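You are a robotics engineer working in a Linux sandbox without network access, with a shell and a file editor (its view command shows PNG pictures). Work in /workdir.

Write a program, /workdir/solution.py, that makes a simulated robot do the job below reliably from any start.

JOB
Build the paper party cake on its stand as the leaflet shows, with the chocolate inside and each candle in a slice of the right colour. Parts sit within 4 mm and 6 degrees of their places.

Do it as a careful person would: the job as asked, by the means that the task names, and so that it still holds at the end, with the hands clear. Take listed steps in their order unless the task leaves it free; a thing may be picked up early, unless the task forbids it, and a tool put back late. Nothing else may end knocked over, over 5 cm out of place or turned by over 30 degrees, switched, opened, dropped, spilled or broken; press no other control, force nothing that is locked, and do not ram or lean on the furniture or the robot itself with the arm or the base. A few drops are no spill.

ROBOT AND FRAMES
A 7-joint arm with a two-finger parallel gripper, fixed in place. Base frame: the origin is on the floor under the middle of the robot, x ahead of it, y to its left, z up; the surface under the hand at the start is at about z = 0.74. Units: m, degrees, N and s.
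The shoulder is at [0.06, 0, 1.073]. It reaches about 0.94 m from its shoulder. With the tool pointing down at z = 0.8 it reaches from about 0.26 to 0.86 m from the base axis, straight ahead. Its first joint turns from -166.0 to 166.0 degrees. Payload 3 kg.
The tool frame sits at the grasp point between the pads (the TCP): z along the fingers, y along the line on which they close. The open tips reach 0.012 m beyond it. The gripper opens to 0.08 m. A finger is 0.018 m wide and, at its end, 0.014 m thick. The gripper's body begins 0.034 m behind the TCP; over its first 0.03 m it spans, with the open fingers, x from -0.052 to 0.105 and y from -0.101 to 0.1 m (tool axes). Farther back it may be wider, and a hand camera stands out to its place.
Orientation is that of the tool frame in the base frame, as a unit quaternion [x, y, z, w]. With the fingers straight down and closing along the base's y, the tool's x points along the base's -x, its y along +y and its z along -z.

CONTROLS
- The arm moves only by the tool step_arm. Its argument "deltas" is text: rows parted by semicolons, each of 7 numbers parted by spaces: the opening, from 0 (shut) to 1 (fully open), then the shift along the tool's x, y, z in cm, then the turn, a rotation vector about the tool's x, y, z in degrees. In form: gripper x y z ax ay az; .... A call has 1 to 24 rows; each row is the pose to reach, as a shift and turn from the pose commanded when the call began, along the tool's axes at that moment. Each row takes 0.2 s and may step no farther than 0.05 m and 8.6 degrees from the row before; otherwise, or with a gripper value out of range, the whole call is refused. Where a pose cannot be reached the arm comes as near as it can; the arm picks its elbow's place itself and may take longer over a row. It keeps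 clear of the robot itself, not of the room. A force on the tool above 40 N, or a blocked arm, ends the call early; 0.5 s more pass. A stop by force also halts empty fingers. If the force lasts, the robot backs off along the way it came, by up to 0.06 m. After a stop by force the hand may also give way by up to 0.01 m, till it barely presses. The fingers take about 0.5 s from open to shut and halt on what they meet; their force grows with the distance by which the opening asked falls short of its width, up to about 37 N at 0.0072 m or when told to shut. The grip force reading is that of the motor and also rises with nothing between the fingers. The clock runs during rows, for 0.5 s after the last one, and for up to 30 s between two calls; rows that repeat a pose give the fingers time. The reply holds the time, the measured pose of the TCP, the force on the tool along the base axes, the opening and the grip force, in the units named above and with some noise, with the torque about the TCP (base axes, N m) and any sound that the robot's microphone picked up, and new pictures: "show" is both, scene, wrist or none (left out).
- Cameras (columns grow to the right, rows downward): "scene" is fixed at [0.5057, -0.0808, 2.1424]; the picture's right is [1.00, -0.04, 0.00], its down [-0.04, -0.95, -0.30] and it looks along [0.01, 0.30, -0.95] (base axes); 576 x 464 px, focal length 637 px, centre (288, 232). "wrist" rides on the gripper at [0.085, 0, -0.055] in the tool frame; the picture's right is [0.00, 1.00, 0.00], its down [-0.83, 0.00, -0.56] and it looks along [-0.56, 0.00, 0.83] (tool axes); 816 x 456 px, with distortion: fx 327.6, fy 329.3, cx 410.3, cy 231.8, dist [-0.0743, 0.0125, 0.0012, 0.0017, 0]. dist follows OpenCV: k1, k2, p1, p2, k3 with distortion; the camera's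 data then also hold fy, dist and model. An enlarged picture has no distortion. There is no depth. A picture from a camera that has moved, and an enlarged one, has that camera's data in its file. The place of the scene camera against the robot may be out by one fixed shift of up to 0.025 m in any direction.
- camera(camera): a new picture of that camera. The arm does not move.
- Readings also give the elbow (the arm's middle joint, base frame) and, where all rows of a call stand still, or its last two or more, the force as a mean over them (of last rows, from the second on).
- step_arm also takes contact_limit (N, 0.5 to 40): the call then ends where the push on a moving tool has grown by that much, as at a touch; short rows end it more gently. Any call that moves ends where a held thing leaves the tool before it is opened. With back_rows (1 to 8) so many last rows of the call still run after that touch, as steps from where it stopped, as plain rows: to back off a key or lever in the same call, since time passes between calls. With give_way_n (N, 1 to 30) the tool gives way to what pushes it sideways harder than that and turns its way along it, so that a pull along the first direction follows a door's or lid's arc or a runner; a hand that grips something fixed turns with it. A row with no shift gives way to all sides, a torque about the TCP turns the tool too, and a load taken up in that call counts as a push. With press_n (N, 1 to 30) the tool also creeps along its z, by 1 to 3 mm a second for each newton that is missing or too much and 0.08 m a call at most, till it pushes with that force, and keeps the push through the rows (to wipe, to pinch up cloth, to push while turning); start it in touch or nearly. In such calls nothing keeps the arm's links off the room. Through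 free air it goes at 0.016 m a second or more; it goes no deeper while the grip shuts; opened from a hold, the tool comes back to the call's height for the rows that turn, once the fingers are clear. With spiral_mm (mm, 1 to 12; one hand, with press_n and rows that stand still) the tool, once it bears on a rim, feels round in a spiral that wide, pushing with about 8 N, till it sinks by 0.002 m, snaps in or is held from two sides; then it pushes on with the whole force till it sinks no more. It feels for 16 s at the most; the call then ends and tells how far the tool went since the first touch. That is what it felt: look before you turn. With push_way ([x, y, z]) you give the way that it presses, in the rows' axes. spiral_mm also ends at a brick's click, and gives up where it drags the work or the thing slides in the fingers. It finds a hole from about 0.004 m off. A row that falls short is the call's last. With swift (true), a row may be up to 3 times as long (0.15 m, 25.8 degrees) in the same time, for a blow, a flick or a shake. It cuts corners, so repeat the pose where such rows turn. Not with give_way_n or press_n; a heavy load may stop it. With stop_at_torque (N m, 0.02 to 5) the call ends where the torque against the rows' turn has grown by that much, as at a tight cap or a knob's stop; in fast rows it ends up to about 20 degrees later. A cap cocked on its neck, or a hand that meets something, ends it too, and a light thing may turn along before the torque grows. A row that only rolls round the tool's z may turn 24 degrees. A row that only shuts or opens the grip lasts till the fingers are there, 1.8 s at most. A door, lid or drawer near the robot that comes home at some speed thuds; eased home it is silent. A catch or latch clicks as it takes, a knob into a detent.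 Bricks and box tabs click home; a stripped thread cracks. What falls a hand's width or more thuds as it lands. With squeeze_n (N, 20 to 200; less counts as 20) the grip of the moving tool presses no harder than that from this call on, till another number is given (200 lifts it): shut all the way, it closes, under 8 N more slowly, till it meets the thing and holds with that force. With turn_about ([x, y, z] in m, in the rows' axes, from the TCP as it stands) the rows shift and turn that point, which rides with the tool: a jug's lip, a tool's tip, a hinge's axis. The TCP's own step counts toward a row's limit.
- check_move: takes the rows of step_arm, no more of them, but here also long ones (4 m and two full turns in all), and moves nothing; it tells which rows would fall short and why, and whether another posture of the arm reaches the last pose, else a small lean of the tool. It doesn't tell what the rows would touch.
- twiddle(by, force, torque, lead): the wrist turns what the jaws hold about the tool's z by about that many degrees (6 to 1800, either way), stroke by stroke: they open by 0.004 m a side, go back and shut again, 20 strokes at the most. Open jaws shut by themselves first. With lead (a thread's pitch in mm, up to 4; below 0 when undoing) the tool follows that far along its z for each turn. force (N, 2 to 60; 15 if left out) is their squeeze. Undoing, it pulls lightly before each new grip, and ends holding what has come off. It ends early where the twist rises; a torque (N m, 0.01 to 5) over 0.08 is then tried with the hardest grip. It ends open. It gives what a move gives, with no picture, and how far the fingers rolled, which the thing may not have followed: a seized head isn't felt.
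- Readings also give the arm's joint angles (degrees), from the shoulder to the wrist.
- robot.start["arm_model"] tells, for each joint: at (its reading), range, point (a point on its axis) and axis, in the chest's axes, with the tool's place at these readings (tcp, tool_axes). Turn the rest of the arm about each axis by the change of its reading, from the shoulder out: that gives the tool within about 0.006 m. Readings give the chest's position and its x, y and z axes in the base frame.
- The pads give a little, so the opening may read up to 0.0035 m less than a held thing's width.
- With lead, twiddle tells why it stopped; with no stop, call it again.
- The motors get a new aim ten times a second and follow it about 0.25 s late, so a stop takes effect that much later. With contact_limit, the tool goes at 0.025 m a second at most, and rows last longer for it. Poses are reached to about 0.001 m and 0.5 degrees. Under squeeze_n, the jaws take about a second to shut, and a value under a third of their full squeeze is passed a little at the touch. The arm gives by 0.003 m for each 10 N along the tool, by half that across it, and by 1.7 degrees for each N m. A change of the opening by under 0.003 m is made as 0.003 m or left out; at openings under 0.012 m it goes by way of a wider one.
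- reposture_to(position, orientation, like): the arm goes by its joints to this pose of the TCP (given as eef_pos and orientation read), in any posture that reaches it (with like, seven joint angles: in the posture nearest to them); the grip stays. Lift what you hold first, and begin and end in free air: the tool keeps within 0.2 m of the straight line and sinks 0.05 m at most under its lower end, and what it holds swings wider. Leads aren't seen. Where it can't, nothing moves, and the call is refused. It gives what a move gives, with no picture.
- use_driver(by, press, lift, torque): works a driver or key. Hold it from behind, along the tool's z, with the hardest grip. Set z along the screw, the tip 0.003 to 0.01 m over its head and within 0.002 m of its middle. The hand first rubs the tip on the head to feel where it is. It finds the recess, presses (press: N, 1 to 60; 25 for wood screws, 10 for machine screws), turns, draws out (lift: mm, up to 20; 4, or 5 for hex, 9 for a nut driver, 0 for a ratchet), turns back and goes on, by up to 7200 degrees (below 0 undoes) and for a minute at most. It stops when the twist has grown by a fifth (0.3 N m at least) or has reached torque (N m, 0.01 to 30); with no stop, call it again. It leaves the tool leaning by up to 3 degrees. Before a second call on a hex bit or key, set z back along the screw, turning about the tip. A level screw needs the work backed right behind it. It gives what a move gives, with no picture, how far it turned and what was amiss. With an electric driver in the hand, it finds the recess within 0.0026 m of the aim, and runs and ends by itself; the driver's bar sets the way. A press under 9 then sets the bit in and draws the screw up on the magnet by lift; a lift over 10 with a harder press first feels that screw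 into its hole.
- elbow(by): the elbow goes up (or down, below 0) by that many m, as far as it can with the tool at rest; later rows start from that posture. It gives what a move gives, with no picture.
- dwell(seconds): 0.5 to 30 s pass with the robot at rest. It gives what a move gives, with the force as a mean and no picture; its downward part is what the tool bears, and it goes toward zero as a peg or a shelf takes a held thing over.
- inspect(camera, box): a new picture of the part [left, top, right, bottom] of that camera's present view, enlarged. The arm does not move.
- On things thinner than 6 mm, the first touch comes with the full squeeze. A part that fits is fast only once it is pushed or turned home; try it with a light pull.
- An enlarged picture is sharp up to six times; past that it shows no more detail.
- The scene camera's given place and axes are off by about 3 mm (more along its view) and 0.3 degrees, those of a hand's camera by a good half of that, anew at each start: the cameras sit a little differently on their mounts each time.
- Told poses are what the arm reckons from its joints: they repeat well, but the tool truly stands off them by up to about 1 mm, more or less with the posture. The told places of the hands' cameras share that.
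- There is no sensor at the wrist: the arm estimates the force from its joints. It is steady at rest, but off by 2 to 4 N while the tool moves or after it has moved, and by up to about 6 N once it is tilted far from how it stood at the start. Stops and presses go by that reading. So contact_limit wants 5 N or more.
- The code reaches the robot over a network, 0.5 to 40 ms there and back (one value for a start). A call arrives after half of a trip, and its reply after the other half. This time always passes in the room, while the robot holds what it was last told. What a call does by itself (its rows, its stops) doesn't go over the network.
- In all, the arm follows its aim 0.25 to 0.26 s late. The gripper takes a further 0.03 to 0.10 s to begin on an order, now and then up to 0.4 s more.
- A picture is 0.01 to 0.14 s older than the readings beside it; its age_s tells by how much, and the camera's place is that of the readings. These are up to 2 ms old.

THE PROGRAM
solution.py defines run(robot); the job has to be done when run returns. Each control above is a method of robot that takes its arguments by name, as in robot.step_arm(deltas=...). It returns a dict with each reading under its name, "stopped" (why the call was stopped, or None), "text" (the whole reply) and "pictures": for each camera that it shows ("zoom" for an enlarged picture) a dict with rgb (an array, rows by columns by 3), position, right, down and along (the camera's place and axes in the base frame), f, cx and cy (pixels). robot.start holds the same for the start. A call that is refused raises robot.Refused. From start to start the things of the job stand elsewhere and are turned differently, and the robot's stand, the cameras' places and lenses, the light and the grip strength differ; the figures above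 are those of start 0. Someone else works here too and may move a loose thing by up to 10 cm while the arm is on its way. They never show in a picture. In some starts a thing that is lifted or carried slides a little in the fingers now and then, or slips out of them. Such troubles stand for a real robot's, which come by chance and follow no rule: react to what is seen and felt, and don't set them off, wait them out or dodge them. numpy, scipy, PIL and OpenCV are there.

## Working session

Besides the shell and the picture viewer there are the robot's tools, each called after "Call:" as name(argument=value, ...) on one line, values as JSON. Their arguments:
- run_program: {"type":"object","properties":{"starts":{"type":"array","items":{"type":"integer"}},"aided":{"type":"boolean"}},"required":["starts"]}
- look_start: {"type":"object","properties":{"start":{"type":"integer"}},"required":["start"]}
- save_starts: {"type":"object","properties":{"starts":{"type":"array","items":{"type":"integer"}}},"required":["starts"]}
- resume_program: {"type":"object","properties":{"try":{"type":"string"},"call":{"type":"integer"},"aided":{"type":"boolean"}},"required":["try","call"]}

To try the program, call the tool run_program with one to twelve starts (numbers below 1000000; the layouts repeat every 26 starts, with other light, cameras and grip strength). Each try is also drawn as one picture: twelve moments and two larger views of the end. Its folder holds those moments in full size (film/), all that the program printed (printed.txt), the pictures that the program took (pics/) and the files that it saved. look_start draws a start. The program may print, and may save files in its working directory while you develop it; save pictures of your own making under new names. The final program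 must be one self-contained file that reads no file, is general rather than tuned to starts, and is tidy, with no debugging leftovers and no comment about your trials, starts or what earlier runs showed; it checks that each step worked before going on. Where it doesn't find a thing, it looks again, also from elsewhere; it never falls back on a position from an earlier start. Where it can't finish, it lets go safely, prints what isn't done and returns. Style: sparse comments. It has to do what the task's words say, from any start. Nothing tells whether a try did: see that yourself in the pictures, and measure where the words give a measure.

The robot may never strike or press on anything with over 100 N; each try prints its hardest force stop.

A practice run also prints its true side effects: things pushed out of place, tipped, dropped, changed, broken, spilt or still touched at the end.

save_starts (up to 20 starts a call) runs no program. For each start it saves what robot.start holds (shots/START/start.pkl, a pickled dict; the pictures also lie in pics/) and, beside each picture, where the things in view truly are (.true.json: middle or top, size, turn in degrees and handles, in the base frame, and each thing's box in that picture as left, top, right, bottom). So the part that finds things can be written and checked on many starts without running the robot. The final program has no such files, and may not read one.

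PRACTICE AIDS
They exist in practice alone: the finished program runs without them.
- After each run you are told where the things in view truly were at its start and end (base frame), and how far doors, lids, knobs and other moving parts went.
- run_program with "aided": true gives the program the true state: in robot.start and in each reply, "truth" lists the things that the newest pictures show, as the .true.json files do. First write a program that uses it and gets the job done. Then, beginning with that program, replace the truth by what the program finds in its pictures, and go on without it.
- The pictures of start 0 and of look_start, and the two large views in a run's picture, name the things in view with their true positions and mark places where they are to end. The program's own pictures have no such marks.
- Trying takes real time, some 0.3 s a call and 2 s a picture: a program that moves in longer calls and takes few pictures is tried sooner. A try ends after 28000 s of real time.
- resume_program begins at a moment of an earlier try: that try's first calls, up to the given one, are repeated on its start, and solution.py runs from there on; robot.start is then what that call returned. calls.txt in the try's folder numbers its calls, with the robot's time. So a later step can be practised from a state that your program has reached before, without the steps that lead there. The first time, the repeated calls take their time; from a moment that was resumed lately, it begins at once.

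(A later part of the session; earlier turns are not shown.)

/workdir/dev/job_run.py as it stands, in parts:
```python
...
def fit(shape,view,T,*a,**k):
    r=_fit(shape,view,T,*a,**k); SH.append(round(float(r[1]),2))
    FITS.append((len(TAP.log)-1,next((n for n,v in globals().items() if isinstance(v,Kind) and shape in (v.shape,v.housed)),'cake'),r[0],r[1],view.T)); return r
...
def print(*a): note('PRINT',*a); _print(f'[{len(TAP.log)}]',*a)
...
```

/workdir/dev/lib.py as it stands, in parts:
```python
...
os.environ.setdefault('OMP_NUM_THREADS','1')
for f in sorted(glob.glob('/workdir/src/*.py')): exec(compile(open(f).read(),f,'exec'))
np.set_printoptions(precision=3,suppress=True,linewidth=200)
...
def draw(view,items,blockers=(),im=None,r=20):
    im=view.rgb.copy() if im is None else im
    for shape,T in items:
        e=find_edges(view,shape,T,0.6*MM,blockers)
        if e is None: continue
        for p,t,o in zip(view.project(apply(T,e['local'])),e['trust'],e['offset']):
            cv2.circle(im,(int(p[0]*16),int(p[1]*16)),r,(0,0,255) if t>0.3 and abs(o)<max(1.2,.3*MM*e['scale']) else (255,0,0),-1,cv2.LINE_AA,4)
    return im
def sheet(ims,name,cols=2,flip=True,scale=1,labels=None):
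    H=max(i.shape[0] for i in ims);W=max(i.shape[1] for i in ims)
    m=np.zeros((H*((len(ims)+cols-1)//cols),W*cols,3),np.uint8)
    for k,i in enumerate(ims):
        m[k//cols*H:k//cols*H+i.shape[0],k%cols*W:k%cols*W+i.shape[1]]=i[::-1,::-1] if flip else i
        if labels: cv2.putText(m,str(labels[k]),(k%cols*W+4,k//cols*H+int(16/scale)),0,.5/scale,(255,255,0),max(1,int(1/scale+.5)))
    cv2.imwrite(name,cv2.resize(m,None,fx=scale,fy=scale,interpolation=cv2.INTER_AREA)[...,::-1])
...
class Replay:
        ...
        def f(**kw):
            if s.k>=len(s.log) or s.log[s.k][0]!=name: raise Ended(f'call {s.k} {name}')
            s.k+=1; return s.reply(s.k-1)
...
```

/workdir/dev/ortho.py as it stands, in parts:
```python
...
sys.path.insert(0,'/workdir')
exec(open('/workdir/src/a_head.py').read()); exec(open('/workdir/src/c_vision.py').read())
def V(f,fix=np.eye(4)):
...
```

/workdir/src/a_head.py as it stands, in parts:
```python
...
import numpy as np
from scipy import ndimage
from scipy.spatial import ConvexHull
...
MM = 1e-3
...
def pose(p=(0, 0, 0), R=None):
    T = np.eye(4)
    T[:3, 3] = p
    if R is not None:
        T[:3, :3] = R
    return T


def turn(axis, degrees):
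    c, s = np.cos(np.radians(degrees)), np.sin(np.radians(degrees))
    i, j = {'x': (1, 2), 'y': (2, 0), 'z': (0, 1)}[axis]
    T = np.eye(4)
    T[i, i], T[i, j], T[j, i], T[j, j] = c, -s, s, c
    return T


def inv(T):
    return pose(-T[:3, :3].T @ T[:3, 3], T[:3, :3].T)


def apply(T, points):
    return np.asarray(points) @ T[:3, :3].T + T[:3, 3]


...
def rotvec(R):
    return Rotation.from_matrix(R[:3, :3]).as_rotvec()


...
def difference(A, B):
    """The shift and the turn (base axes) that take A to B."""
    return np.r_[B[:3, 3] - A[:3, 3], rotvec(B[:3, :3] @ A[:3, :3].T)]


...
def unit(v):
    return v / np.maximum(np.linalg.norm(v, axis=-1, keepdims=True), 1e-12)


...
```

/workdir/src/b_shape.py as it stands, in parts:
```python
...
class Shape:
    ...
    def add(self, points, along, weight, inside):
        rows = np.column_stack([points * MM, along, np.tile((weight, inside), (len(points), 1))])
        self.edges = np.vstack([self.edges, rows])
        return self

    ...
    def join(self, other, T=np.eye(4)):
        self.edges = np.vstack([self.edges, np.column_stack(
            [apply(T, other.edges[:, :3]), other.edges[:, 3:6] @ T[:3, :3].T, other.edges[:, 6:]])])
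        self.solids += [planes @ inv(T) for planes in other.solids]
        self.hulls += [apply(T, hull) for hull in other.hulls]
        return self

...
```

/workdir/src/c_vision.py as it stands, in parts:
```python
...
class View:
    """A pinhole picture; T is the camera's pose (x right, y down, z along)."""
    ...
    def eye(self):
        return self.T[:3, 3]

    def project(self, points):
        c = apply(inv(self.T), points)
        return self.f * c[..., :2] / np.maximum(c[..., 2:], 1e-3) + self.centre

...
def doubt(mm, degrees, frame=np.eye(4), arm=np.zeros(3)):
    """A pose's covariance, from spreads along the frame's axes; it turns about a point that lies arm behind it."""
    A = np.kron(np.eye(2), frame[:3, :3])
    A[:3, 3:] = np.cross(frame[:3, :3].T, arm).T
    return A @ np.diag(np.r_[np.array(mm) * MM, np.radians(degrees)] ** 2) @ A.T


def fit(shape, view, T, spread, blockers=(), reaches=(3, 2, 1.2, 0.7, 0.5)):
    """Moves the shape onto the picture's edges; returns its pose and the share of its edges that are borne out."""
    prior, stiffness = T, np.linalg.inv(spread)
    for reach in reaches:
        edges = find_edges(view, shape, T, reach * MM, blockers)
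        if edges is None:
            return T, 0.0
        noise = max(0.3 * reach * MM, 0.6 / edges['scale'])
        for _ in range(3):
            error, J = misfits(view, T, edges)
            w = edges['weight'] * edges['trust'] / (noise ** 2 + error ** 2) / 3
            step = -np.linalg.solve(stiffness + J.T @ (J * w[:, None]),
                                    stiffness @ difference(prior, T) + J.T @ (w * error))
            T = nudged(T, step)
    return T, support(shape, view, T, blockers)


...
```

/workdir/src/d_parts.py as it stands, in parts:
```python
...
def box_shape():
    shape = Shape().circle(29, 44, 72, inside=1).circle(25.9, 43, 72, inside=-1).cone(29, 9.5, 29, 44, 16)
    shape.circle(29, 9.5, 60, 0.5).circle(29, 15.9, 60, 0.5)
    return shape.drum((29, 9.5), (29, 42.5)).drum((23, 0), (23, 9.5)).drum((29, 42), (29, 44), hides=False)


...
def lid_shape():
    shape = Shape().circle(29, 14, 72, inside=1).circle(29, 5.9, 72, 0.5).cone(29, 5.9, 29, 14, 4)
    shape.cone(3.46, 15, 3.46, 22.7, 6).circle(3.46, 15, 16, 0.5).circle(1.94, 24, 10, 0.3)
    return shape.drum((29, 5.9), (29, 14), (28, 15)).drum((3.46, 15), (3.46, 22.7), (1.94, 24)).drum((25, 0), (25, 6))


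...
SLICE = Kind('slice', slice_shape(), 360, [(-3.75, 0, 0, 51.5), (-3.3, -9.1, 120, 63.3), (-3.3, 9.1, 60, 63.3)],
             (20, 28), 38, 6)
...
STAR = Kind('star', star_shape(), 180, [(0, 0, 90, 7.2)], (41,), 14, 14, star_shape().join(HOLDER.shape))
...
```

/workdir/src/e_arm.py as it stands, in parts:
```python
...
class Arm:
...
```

View /workdir/runs/012_start3/film.png

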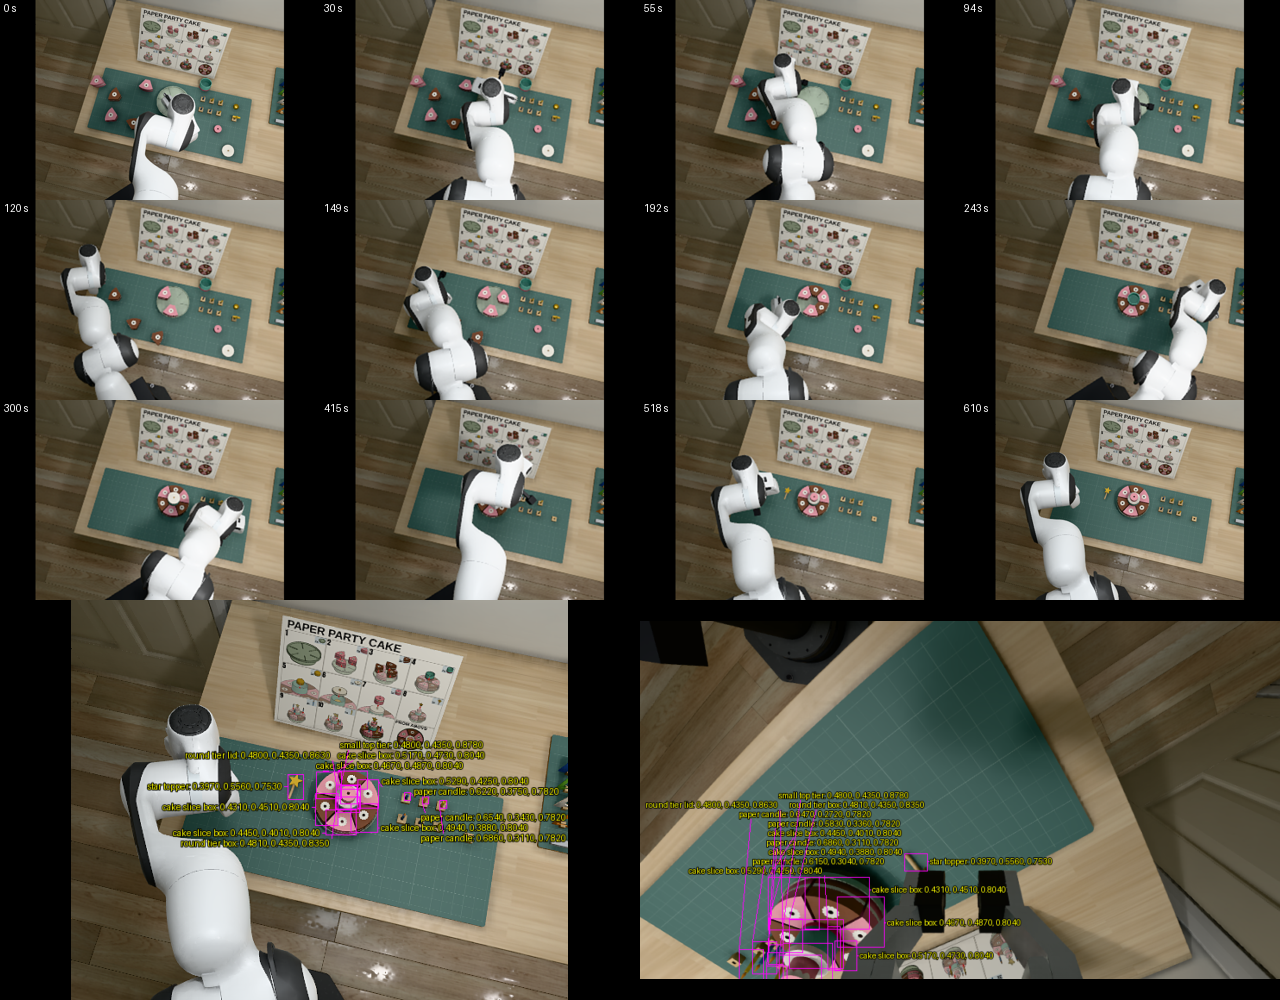

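```bash
cd /workdir && cat > dev/show.py <<'E'
exec(open('/workdir/dev/lib.py').read())
def load(d):
    d=sorted(glob.glob(f'/workdir/runs/{d}'))[-1]; return pickle.load(open(d+'/log.pkl','rb'))
def view_at(L,n):
    r=L['log'][n][2]; p=list(r['pictures'].values())[0]; v=View(dict(p,rgb=cv2.imdecode(p['rgb'],1)))
    F=[f for f in L['fits'] if f[0]==n]
    if F: v.T=F[0][4]
    return v,F
if __name__=='__main__':
    L=load(sys.argv[1]); ims=[];lab=[]; raw='raw' in sys.argv
    for n in [int(a)-1 for a in sys.argv[2:] if a.isdigit()]:
        v,F=view_at(L,n); best={}
        for _,name,T,sh,_ in F:
            if name!='cake' and sh>best.get(name,(0,-1))[1]: best[name]=(T,sh)
        im=v.rgb if raw else draw(v,[(globals()[k].shape,T) for k,(T,sh) in best.items()])
        ims.append(cv2.resize(im,(816,456))); lab.append(f'{n+1} '+' '.join(f'{k} {s:.2f}' for k,(T,s) in best.items()))
    sheet(ims,'/tmp/a.png',cols=2,labels=lab,scale=0.8 if len(ims)>2 else 0.9)
E
python3 dev/show.py 012_start3 236 240 248 54
```

```text
(no output)
```

View /tmp/a.png

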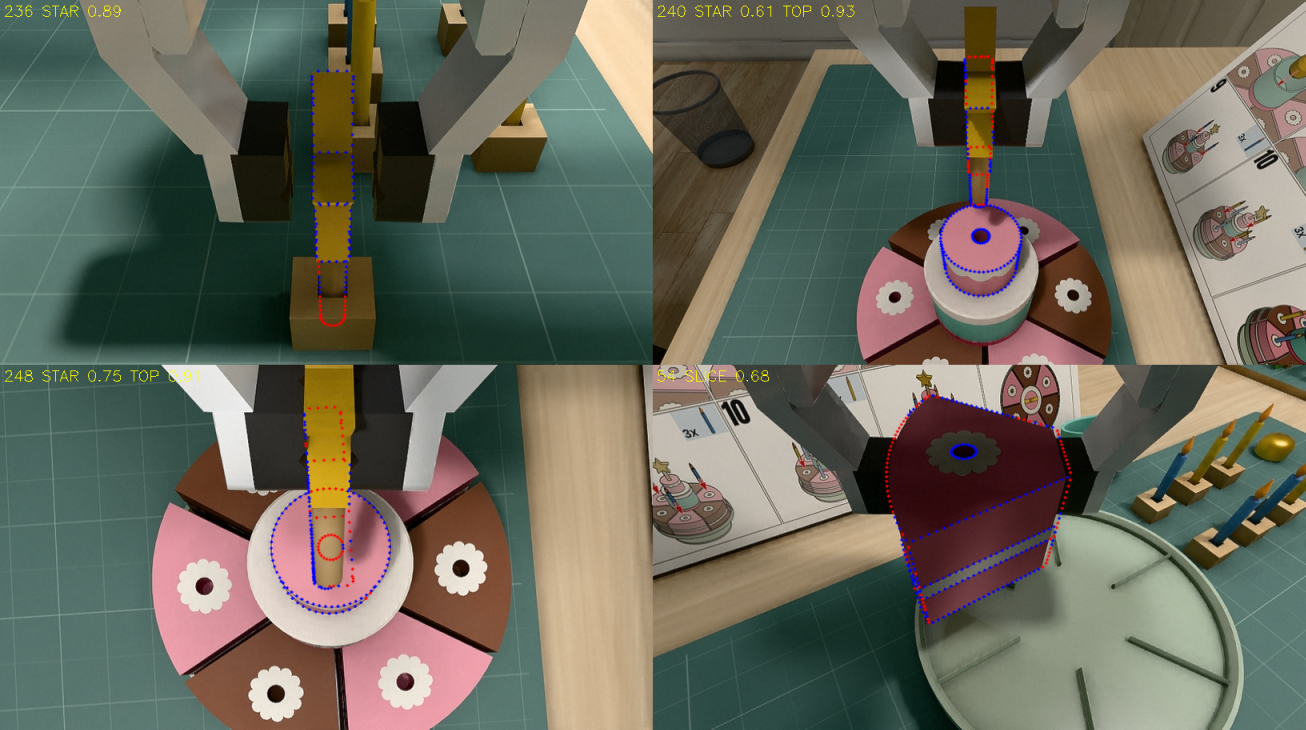

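```bash
cd /workdir && cat > /tmp/t9.py <<'E'
exec(open('/workdir/dev/show.py').read().split("if __name__")[0])
L=load('012_start3'); ims=[]
v0,F0=view_at(L,235); v,F=view_at(L,239)
T=v.T@inv(v0.T)@F0[0][2]
def crop(im,v,T,kind,size=(420,620)):
    p=v.project(apply(T,kind.shape.corners)); c=(p.min(0)+p.max(0))/2; s=np.ptp(p,axis=0)[1]*1.25/size[1]
    M=np.array([[s,0,c[0]-s*size[0]/2],[0,s,c[1]-s*size[1]/2]]); return cv2.warpAffine(im,M,size,flags=cv2.INTER_CUBIC|cv2.WARP_INVERSE_MAP)
ims=[crop(v.rgb,v,T,STAR),crop(draw(v,[(STAR.shape,T)]),v,T,STAR)]
v,F=view_at(L,57); T=F[0][2]
g=lambda im:(255*(im/255.)**0.55).astype(np.uint8)
ims+=[crop(g(draw(v,[(SLICE.shape,T)],r=14)),v,T,SLICE,(560,620))]
cv2.imwrite('/tmp/a.png',np.hstack([i[::-1,::-1] for i in ims])[...,::-1])
E
python3 /tmp/t9.py
```

```text
(no output)
```

View /tmp/a.png

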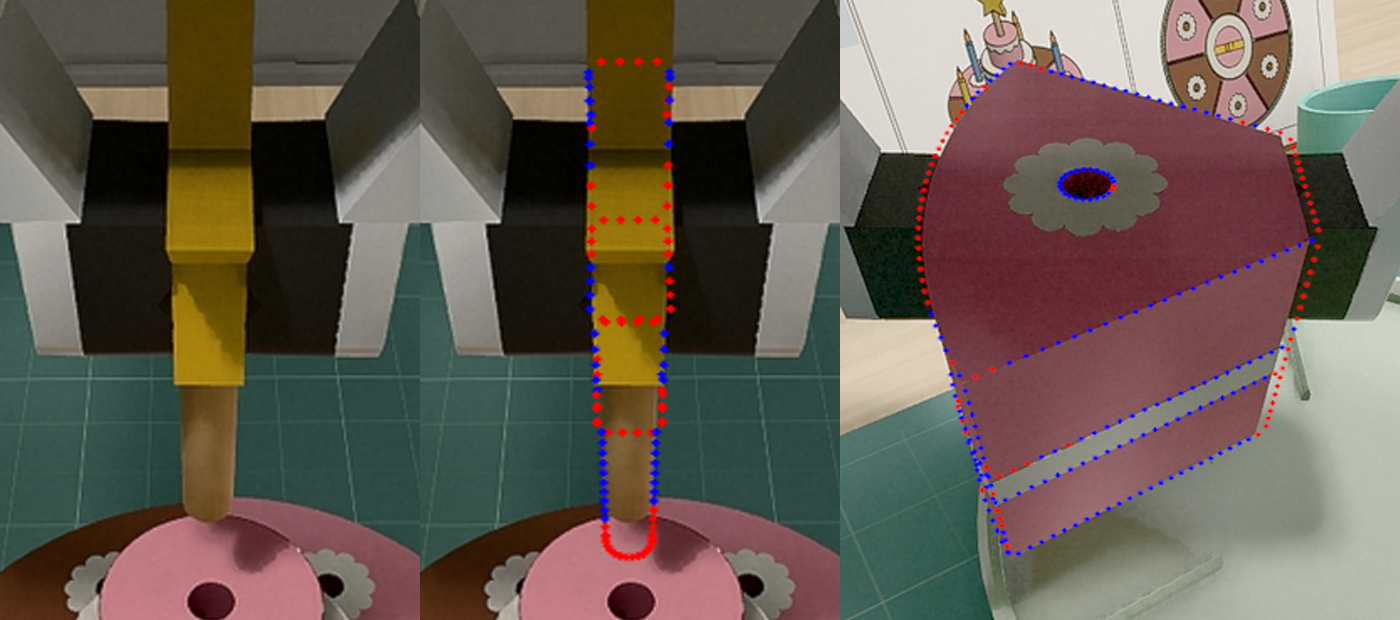

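```bash
cd /workdir && cat > /tmp/t10.py <<'E'
exec(open('/workdir/dev/show.py').read().split("if __name__")[0])
L=load('012_start3'); ims=[]
class R0: start=L['start']
arm=Arm(R0)
for n in range(233,241):
    name,kw,r=L['log'][n]; print(n+1,name,r.get('eef_pos'),r.get('opening'),r.get('force'),r.get('stopped'),(r.get('text') or '')[-90:] if name=='step_arm' else '')
v0,F0=view_at(L,235); tool0=v0.told@inv(arm.mount); H=inv(tool0)@F0[0][2]; print(H)
for n in (239,241,243,245,247):
    v,F=view_at(L,n); tool=v.told@inv(arm.mount); res=[]
    for x,z,p in itertools.product((-4,0,4),(-8,-5,-2,2),(-12,-6,0,6,12)):
        T=tool@pose((x*MM,0,z*MM))@turn('y',p)@H
        res.append(fit(STAR.shape,v,T,doubt((2,1,2),(1,5,2),tool,T[:3,3]-tool[:3,3])))
    res.sort(key=lambda r:-r[1])
    for T,s in res[:1]:
        D=inv(tool)@T@inv(H); print(n+1,round(s,2),D[:3,3]/MM,np.degrees(rotvec(D)))
    if n in(239,247): ims.append(cv2.resize(draw(v,[(STAR.shape,res[0][0])]),(816,456)))
sheet(ims,'/tmp/a.png',scale=.9)
E
python3 /tmp/t10.py
```

```text
234 step_arm [0.6972, 0.2069, 0.8411] 0.0175 [0.7, -0.4, 1.2] None osition: [0.0, 0.0, 1.073]
chest axes: [[1.0, 0.0, 0.0], [0.0, 1.0, 0.0], [0.0, 0.0, 1.0]]
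235 step_arm [0.6978, 0.2074, 0.8036] 0.0175 [-0.1, -1.3, 0.1] None osition: [0.0, 0.0, 1.073]
chest axes: [[1.0, 0.0, 0.0], [0.0, 1.0, 0.0], [0.0, 0.0, 1.0]]
236 inspect None None None None 
237 step_arm [0.6977, 0.2074, 0.8035] 0.0072 [0.6, -1.3, -1.3] None osition: [0.0, 0.0, 1.073]
chest axes: [[1.0, 0.0, 0.0], [0.0, 1.0, 0.0], [0.0, 0.0, 1.0]]
238 step_arm [0.6973, 0.2075, 0.8231] 0.0072 [-0.6, 0.5, -1.6] None osition: [0.0, 0.0, 1.073]
chest axes: [[1.0, 0.0, 0.0], [0.0, 1.0, 0.0], [0.0, 0.0, 1.0]]
239 step_arm [0.4804, 0.434, 0.9597] 0.0072 [1.6, -0.1, -2.1] None osition: [0.0, 0.0, 1.073]
chest axes: [[1.0, 0.0, 0.0], [0.0, 1.0, 0.0], [0.0, 0.0, 1.0]]
240 inspect None None None None 
241 step_arm [0.4784, 0.4339, 0.9486] 0.0072 [3.3, 1.7, 1.3] None osition: [0.0, 0.0, 1.073]
chest axes: [[1.0, 0.0, 0.0], [0.0, 1.0, 0.0], [0.0, 0.0, 1.0]]
[[ 1.    -0.005  0.002 -0.001]
 [-0.005 -1.     0.003 -0.001]
 [ 0.002 -0.003 -1.     0.054]
 [ 0.     0.     0.     1.   ]]
240 0.91 [ 1.07  -0.025 -7.829] [-0.194 -1.461  0.245]
242 0.95 [ 1.577 -0.031 -8.182] [-0.148 -1.747  0.202]
244 0.95 [ 1.316 -0.022 -7.957] [-0.185 -1.587  0.156]
246 0.95 [ 1.335 -0.005 -7.985] [-0.172 -1.639  0.116]
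248 0.93 [ 1.247 -0.    -7.907] [-0.134 -1.623 -0.022]
```

View /tmp/a.png

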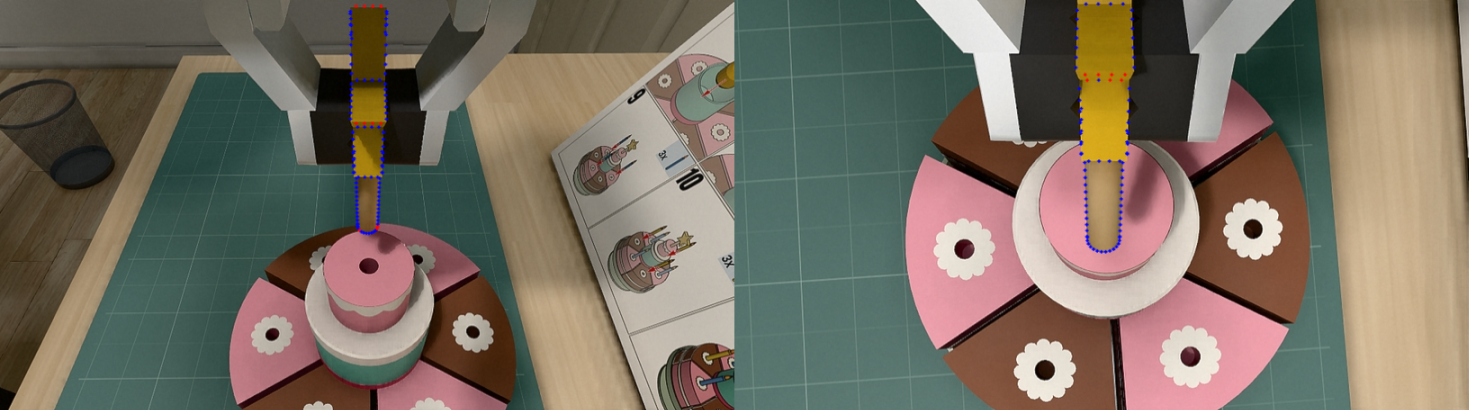

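```bash
cd /workdir && python3 - <<'E'
p='src/a_head.py'; s=open(p).read()
s=s.replace('''def inv(T):
    return pose(-T[:3, :3].T @ T[:3, 3], T[:3, :3].T)


''','')
s=s.replace("from scipy import ndimage","from numpy.linalg import inv, norm\nfrom scipy import ndimage")
s=s.replace("rotvec(B[:3, :3] @ A[:3, :3].T)","rotvec(B @ inv(A))")
open(p,'w').write(s)
import glob
for p in glob.glob('src/*.py'):
    s=open(p).read().replace('np.linalg.norm(','norm(').replace('np.linalg.inv(','inv('); open(p,'w').write(s)
E
grep -n "held" runs/012_start3/notes.txt | sed -n '22,40p' | cut -c1-120
cat > /tmp/t11.py <<'E'
exec(open('/workdir/dev/show.py').read().split("if __name__")[0])
L=load('012_start3')
class R0: start=L['start']
arm=Arm(R0)
import re
done=set()
for line in open('/workdir/runs/012_start3/notes.txt'):
    m=re.match(r'\[(\d+)\]  held.*open ([\d.]+)',line)
    if not m: continue
    n=int(m[1])-1; v,F=view_at(L,n); name=F[0][1]
    if (name,n//25) in done or name=='STAR': continue
    done.add((name,n//25))
    kind=globals()[name]; tool=v.told@inv(arm.mount); T=max((f for f in F if f[1]==name),key=lambda f:f[3])[2]; H=inv(tool)@T; w=kind.grips[0][3]
    res=[]
    for sy,sx,sz in itertools.product((0,.6,1.2,1.8,2.4,3),(0,.6,1.2,1.8),(0,.4,.8)):
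        S=inv(H)@np.diag([1+sx/w,1-sy/w,1+sz/w,1])@H
        T2,s=fit(kind.shape,v,T@S,doubt((2,1,2),(1,5,2),tool,T[:3,3]-tool[:3,3]),reaches=(2,1.2,.7,.5))
        res.append((round(s,2),sy,sx,sz))
    print(n+1,name,'give %.1f'%(w-float(m[2])),res[0][0],sorted(res)[::-1][:3])
E
python3 /tmp/t11.py
```

```text
105:[189]  held [ 0.2 -0.  -0.2] [-0.3  0.  -0. ] [0.86] open 26.1
107:[191]  held [ 0.1  0.  -0.1] [-0.3  0.1 -0. ] [0.86] open 26.1
117:[207]  held [-2.3 -1.2  1.4] [ 0.3 -0.8  0.2] [0.64, '..', 0.65] open 55.3
119:[209]  held [-0.  -0.1 -0.1] [ 0.3 -0.2  0.2] [0.67, '..', 0.67] open 55.3
130:[224]  held [-1.4 -1.3  0.2] [ 0.2 -0.9  0.1] [0.87] open 34.7
132:[226]  held [-0.  0.  0.] [-0. -0.  0.] [0.9] open 34.7
142:[240]  held [-8.2 -1.1  0.6] [-0.3 -9.4 -0.5] [0.41, '..', 0.61] open 7.2
144:[242]  held [-7.5 -0.   8.6] [  0.6 -10.1  -2.4] [0.57, '..', 0.69] open 7.2
146:[244]  held [-0.1  0.1  0.4] [ 0.  -0.9 -0.3] [0.68, '..', 0.71] open 7.2
148:[246]  held [-11.9   0.5   1.2] [ -0.2 -10.8  -0.3] [0.64, '..', 0.72] open 7.2
150:[248]  held [ 8.9 -0.3  1.9] [0.  7.8 0.2] [0.68, '..', 0.75] open 7.2
54 SLICE give 2.3 0.59 [(np.float64(0.9), 2.4, 0, 0), (np.float64(0.9), 1.8, 1.2, 0), (np.float64(0.89), 2.4, 0.6, 0)]
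77 SLICE give 2.4 0.61 [(np.float64(0.9), 1.8, 0.6, 0.4), (np.float64(0.9), 1.8, 0.6, 0), (np.float64(0.9), 1.2, 1.2, 0.8)]
113 SLICE give 3.0 0.5 [(np.float64(0.92), 2.4, 1.2, 0.4), (np.float64(0.92), 2.4, 1.2, 0), (np.float64(0.92), 1.8, 1.8, 0.8)]
133 SLICE give 2.5 0.6 [(np.float64(0.88), 1.8, 0.6, 0.4), (np.float64(0.88), 1.2, 1.2, 0.8), (np.float64(0.87), 2.4, 0, 0)]
152 SLICE give 3.5 0.55 [(np.float64(0.89), 3, 0, 0.4), (np.float64(0.89), 3, 0, 0), (np.float64(0.89), 2.4, 0.6, 0.8)]
169 BOX give 1.9 0.53 [(np.float64(0.59), 1.2, 0, 0), (np.float64(0.59), 0.6, 1.2, 0), (np.float64(0.59), 0.6, 0.6, 0.8)]
187 CHOCOLATE give 1.9 0.74 [(np.float64(0.74), 0, 0, 0), (np.float64(0.73), 1.2, 0, 0), (np.float64(0.73), 0.6, 0.6, 0.4)]
207 LID give 2.7 0.64 [(np.float64(0.69), 1.8, 0.6, 0), (np.float64(0.69), 1.8, 0, 0.4), (np.float64(0.69), 1.8, 0, 0)]
224 TOP give 1.3 0.82 [(np.float64(0.92), 0, 1.2, 0.8), (np.float64(0.91), 1.2, 0, 0), (np.float64(0.91), 0.6, 1.2, 0)]
226 TOP give 1.3 0.86 [(np.float64(0.94), 0.6, 1.2, 0), (np.float64(0.94), 0.6, 0.6, 0.4), (np.float64(0.94), 0.6, 0.6, 0)]
```

```bash
cd /workdir && cat > /tmp/t12.py <<'E'
exec(open('/workdir/dev/show.py').read().split("if __name__")[0])
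L=load('012_start3')
class R0: start=L['start']
arm=Arm(R0); ims=[]; lab=[]
g=lambda im:(255*(im/255.)**0.6).astype(np.uint8)
for n,op in ((171,56.1),(189,26.1),(209,55.3),(196,None)):
    v,F=view_at(L,n-1); name=[f[1] for f in F if f[1]!='cake'][0]
    kind=globals()[name]; tool=v.told@inv(arm.mount); T=max((f for f in F if f[1]==name),key=lambda f:f[3])[2]; H=inv(tool)@T; w=kind.grips[0][3]
    S=inv(H)@np.diag([1,(op or w)/w,1,1])@H
    T2,s=fit(kind.shape,v,T@S,doubt((2,1,2),(1,5,2),tool,T[:3,3]-tool[:3,3]),reaches=(2,1.2,.7,.5))
    ims.append(g(draw(v,[(kind.shape,T2)],r=16))); lab.append(f'{name} {s:.2f}')
sheet(ims,'/tmp/a.png',labels=lab,scale=.85)
E
python3 /tmp/t12.py
```

```text
(no output)
```

View /tmp/a.png

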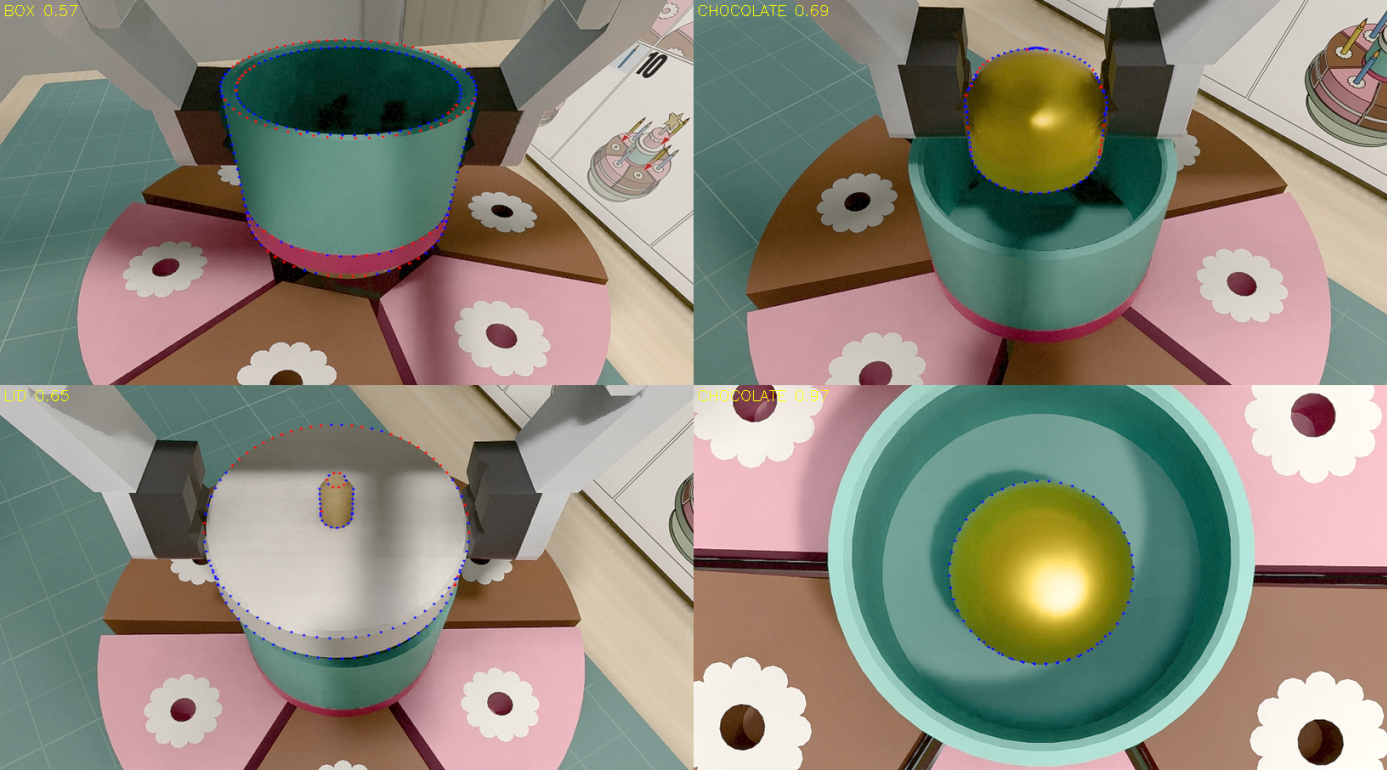

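```bash
cd /workdir && sed -i 's/Shape().circle(29, 44, 72, inside=1)/Shape().circle(29, 44, 72)/; s/Shape().circle(29, 14, 72, inside=1)/Shape().circle(29, 14, 72)/' src/d_parts.py && sed -i "s/name=='STAR'/name in('STAR','SLICE')/; s/(round(s,2),sy/(float(round(s,2)),sy/" /tmp/t11.py && python3 /tmp/t11.py; cat /tmp/t6.py; grep -n "step 6\|step 14\|step 25\|left\|SITS" runs/012_start3/notes.txt | sed -E 's/stopped in row ([0-9]+).*F \[/row \1 F [/' | cut -c1-130 | sed -n '24,42p'
```

```text
169 BOX give 1.9 0.73 [(0.79, 0.6, 0.6, 0), (0.79, 0.6, 0, 0.4), (0.79, 0.6, 0, 0)]
187 CHOCOLATE give 1.9 0.74 [(0.74, 0, 0, 0), (0.73, 1.2, 0, 0), (0.73, 0.6, 0.6, 0.4)]
207 LID give 2.7 0.81 [(0.88, 1.2, 0.6, 0.4), (0.88, 1.2, 0.6, 0), (0.87, 1.8, 0, 0)]
224 TOP give 1.3 0.82 [(0.92, 0, 1.2, 0.8), (0.91, 1.2, 0, 0), (0.91, 0.6, 1.2, 0)]
226 TOP give 1.3 0.86 [(0.94, 0.6, 1.2, 0), (0.94, 0.6, 0.6, 0.4), (0.94, 0.6, 0.6, 0)]
exec(open('/workdir/dev/lib.py').read())
rec=[]
loc=Table.locate
def L(self,kind,view,spot):
    r=loc(self,kind,view,spot); rec.append((K,kind,view,r[0],r[1],list(self.blockers()),apply(inv(self.mat.T),spot))); return r
Table.locate=L
out={}
for K in range(14):
    tb=Table(Arm(Replay(rundir(K)))); tb.get_bearings()
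    groups={}
    for r in rec:
        if r[0]==K: groups.setdefault(id(r[2]),[]).append(r)
    print(K,' '.join('/'.join(f'{r[1].name[:4]}{int(r[4]*100)}' for r in g) for g in groups.values()))
    if K==5: sheet([draw(g[0][2],[(r[1].housed or r[1].shape,r[3]) for r in [max(g,key=lambda r:r[4])]]) for g in groups.values() if g[0][1] is CHOCOLATE],'/tmp/m0.png',3,scale=.6)
    t=[t for t in truth(K) if 'choc' in t['name']][0]
    r=max((r for r in rec if r[0]==K and r[1] is CHOCOLATE),key=lambda r:r[4]); r[2].blurs={}; out[K]=(r[2].__dict__,r[3],t)
    rec.clear()
pickle.dump(out,open('/tmp/choc.pkl','wb'))
82:[155]  left -0.6
84:[158]  SITS brown slice True [ 0.3 -0.9 -2. ] tilt 1.4 yaw -2.1 [0.78]
87:[163] step 6 stop: None F [-0.8  0.3  0.6] z 0.7822 open 68.0 
95:[174] step 6 stop: row 5 F [ 0.2 -2.1  2.3] z 0.8506 open 56.1 
96:[174]  left -0.4
98:[177]  SITS teal round tier box True [ 1.5 -1.6 -0.4] tilt 0.1 yaw 164.7 [0.72]
101:[182] step 6 stop: None F [ 0.3 -1.4  0. ] z 0.7697 open 39.0 
109:[192] step 6 stop: None F [-0.5 -1.   0.7] z 0.8717 open 26.1 
110:[192]  left -0.2
112:[196]  SITS gold chocolate True [ 0.2 -1.9  2. ] tilt 1.1 yaw -89.7 [0.88]
115:[201] step 6 stop: None F [ 0.1 -1.   2.3] z 0.7705 open 68.1 
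121:[210] step 6 stop: None F [0.9 2.1 1.3] z 0.8752 open 55.3 
122:[211] step 14 stop: None F [1.6 2.5 1.9] z 0.8748 open 55.3 
123:[211]  left 0.9
125:[214]  SITS white lid True [-0.2 -0.2  0.3] tilt 0.1 yaw 74.7 [0.86]
128:[219] step 6 stop: None F [1.2 0.4 0.3] z 0.7697 open 46.2 
134:[227] step 6 stop: row 4 F [ 0.1 -0.9  0.6] z 0.8870 open 34.7 
135:[227]  left -0.4
137:[230]  SITS pink top tier True [ 0.5 -1.  -1.2] tilt 0.3 yaw 60.3 [0.92]
```

```bash
cd /workdir && cat > /tmp/t13.py <<'E'
exec(open('/workdir/dev/show.py').read().split("if __name__")[0])
L=load(sys.argv[1])
for n in map(int,sys.argv[2:]):
    name,kw,r=L['log'][n-1]; print(n,name,kw); print('   ',r['text'].split('joint angles')[0].replace('\n',' | ')[:620]); 
print(list(r))
E
python3 /tmp/t13.py 012_start3 210 211 227
```

```text
210 step_arm {'deltas': '0.0000 -0.0848 -0.0104 0.4442 -0.0789 0.1157 -0.0151;0.0000 -0.1696 -0.0209 0.8884 -0.1577 0.2314 -0.0303;0.0000 -0.1696 -0.0209 0.8884 -0.1577 0.2314 -0.0303', 'squeeze_n': 20, 'contact_limit': 6}
    clock: 284.7 | eef_pos: [0.4806, 0.4343, 0.8752] | orientation: [0.789, -0.607, 0.074, 0.063] | force: [0.9, 2.1, 1.3] | wrist_torque: [-0.21, -0.01, -0.01] | opening: 0.0553 | grip_force: 17.2 | 
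211 step_arm {'deltas': '0.0000 -0.0070 -0.0023 0.0532 -0.0227 0.1192 -0.0086;0.0000 -0.0070 -0.0023 0.0532 -0.0227 0.1192 -0.0086', 'squeeze_n': 20, 'contact_limit': 14}
    clock: 285.6 | eef_pos: [0.4806, 0.4346, 0.8748] | orientation: [0.789, -0.607, 0.074, 0.064] | force: [1.6, 2.5, 1.9] | wrist_torque: [-0.22, 0.03, 0.01] | opening: 0.0553 | grip_force: 17.2 | 
227 step_arm {'deltas': '0.0000 -0.1004 0.0091 0.4703 -0.0254 0.0354 0.0262;0.0000 -0.2009 0.0182 0.9405 -0.0508 0.0709 0.0523;0.0000 -0.3013 0.0274 1.4108 -0.0762 0.1064 0.0785;0.0000 -0.3013 0.0274 1.4108 -0.0762 0.1065 0.0784', 'squeeze_n': 20, 'contact_limit': 6}
    clock: 307.2 | eef_pos: [0.4806, 0.4344, 0.887] | orientation: [0.789, -0.607, 0.076, 0.059] | force: [0.1, -0.9, 0.6] | wrist_torque: [0.11, -0.31, -0.06] | opening: 0.0347 | grip_force: 18.7 | 
['stopped', 'text', 'clock', 'eef_pos', 'orientation', 'force', 'wrist_torque', 'opening', 'grip_force', 'joint angles', 'elbow', "joints allow a turn about the tool's z of", 'chest position', 'chest axes', 'stopped in row 4', 'pictures']
```

```bash
cd /workdir && cat > /tmp/t14.py <<'E'
exec(open('/workdir/dev/show.py').read().split("if __name__")[0])
L=load('012_start3')
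class R0: start=L['start']
arm=Arm(R0); print(arm.mount)
k=0
for n,(name,kw,r) in enumerate(L['log'][:250]):
    if 'eef_pos' in r: arm.state=r
    if r.get('pictures') and (n in(45,48,53,55,57,235,239,241) or name=='camera' and n<30):
        v,F=view_at(L,n); D=inv(arm.pose)@v.told@inv(arm.mount); print(n+1,name,D[:3,3]/MM,np.degrees(rotvec(D)))
        if n in (48,53,235): print('     part in tool',(inv(arm.pose)@F[0][2])[:3,3]/MM)
E
python3 /tmp/t14.py
```

```text
[[-0.001 -0.827 -0.562  0.085]
 [ 1.    -0.001 -0.    -0.001]
 [-0.    -0.562  0.827 -0.056]
 [ 0.     0.     0.     1.   ]]
2 camera [0.462 0.16  0.144] [-0.01   0.006 -0.043]
19 camera [ 0.253  0.272 -0.195] [-0.005  0.048 -0.046]
46 inspect [0.608 1.6   0.048] [-0.035 -0.08  -0.04 ]
49 inspect [ 0.596  1.495 -0.05 ] [-0.053 -0.016  0.078]
     part in tool [-0.032  3.16  31.501]
54 inspect [0.291 0.178 0.223] [ 0.023  0.069 -0.01 ]
     part in tool [-0.623  2.327 32.281]
56 inspect [ 0.135  0.134 -0.144] [ 0.076  0.089 -0.05 ]
58 inspect [ 0.156  0.006 -0.052] [ 0.081  0.085 -0.032]
236 inspect [ 0.667  1.546 -0.114] [-0.09  -0.115  0.004]
     part in tool [-0.151  0.447 53.442]
240 inspect [0.597 1.601 0.055] [ 0.01  -0.092 -0.035]
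242 inspect [0.905 1.526 0.054] [ 0.028 -0.004 -0.037]
```

```bash
cd /workdir && cat > /tmp/t15.py <<'E'
exec(open('/workdir/dev/show.py').read().split("if __name__")[0])
for d in ('012_start3','011_start4','011_start7','011_start12'):
  L=load(d)
  class R0: start=L['start']
  arm=Arm(R0); A=[];b=[];ns=[]
  for n,(name,kw,r) in enumerate(L['log'][:250]):
    if 'eef_pos' in r: arm.state=r
    if r.get('pictures'):
        p=list(r['pictures'].values())[0]
        A.append(np.hstack([arm.pose[:3,:3],np.eye(3)])); b.append(np.array(p['position'])-arm.pose[:3,3]); ns.append(n)
  A=np.vstack(A);b=np.concatenate(b); x=np.linalg.lstsq(A,b,rcond=None)[0]; e=(A@x-b).reshape(-1,3)/MM
  print(d,x/MM,'rms',e.std(0),'max',abs(e).max(0),'start mount',arm.mount[:3,3]/MM)
print({k:v for k,v in p.items() if k!='rgb'})
E
python3 /tmp/t15.py
```

```text
012_start3 [ 85.008   0.033 -54.848   0.204  -0.9     0.79 ] rms [0.142 0.171 0.176] max [0.363 0.494 0.385] start mount [ 85.   -1.  -55.6]
011_start4 [ 84.992   0.033 -55.031  -0.383  -0.697   0.599] rms [0.143 0.091 0.172] max [0.331 0.212 0.35 ] start mount [ 85.3  -0.7 -55.8]
011_start7 [ 84.853   0.004 -54.7    -0.982   0.09    0.989] rms [0.167 0.173 0.099] max [0.238 0.303 0.266] start mount [ 85.911   0.2   -55.528]
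011_start12 [ 85.111  -0.108 -55.006   0.138   0.566   0.471] rms [0.141 0.137 0.071] max [0.402 0.377 0.133] start mount [ 84.9   0.4 -55.5]
{'position': array([0.547, 0.204, 1.057]), 'right': array([-0.994, -0.107, -0.006]), 'down': array([-0.099,  0.901,  0.422]), 'along': array([-0.04 ,  0.42 , -0.907]), 'f': 917.5, 'cx': 1174.5, 'cy': 356.1, 'age_s': 0.048}
```

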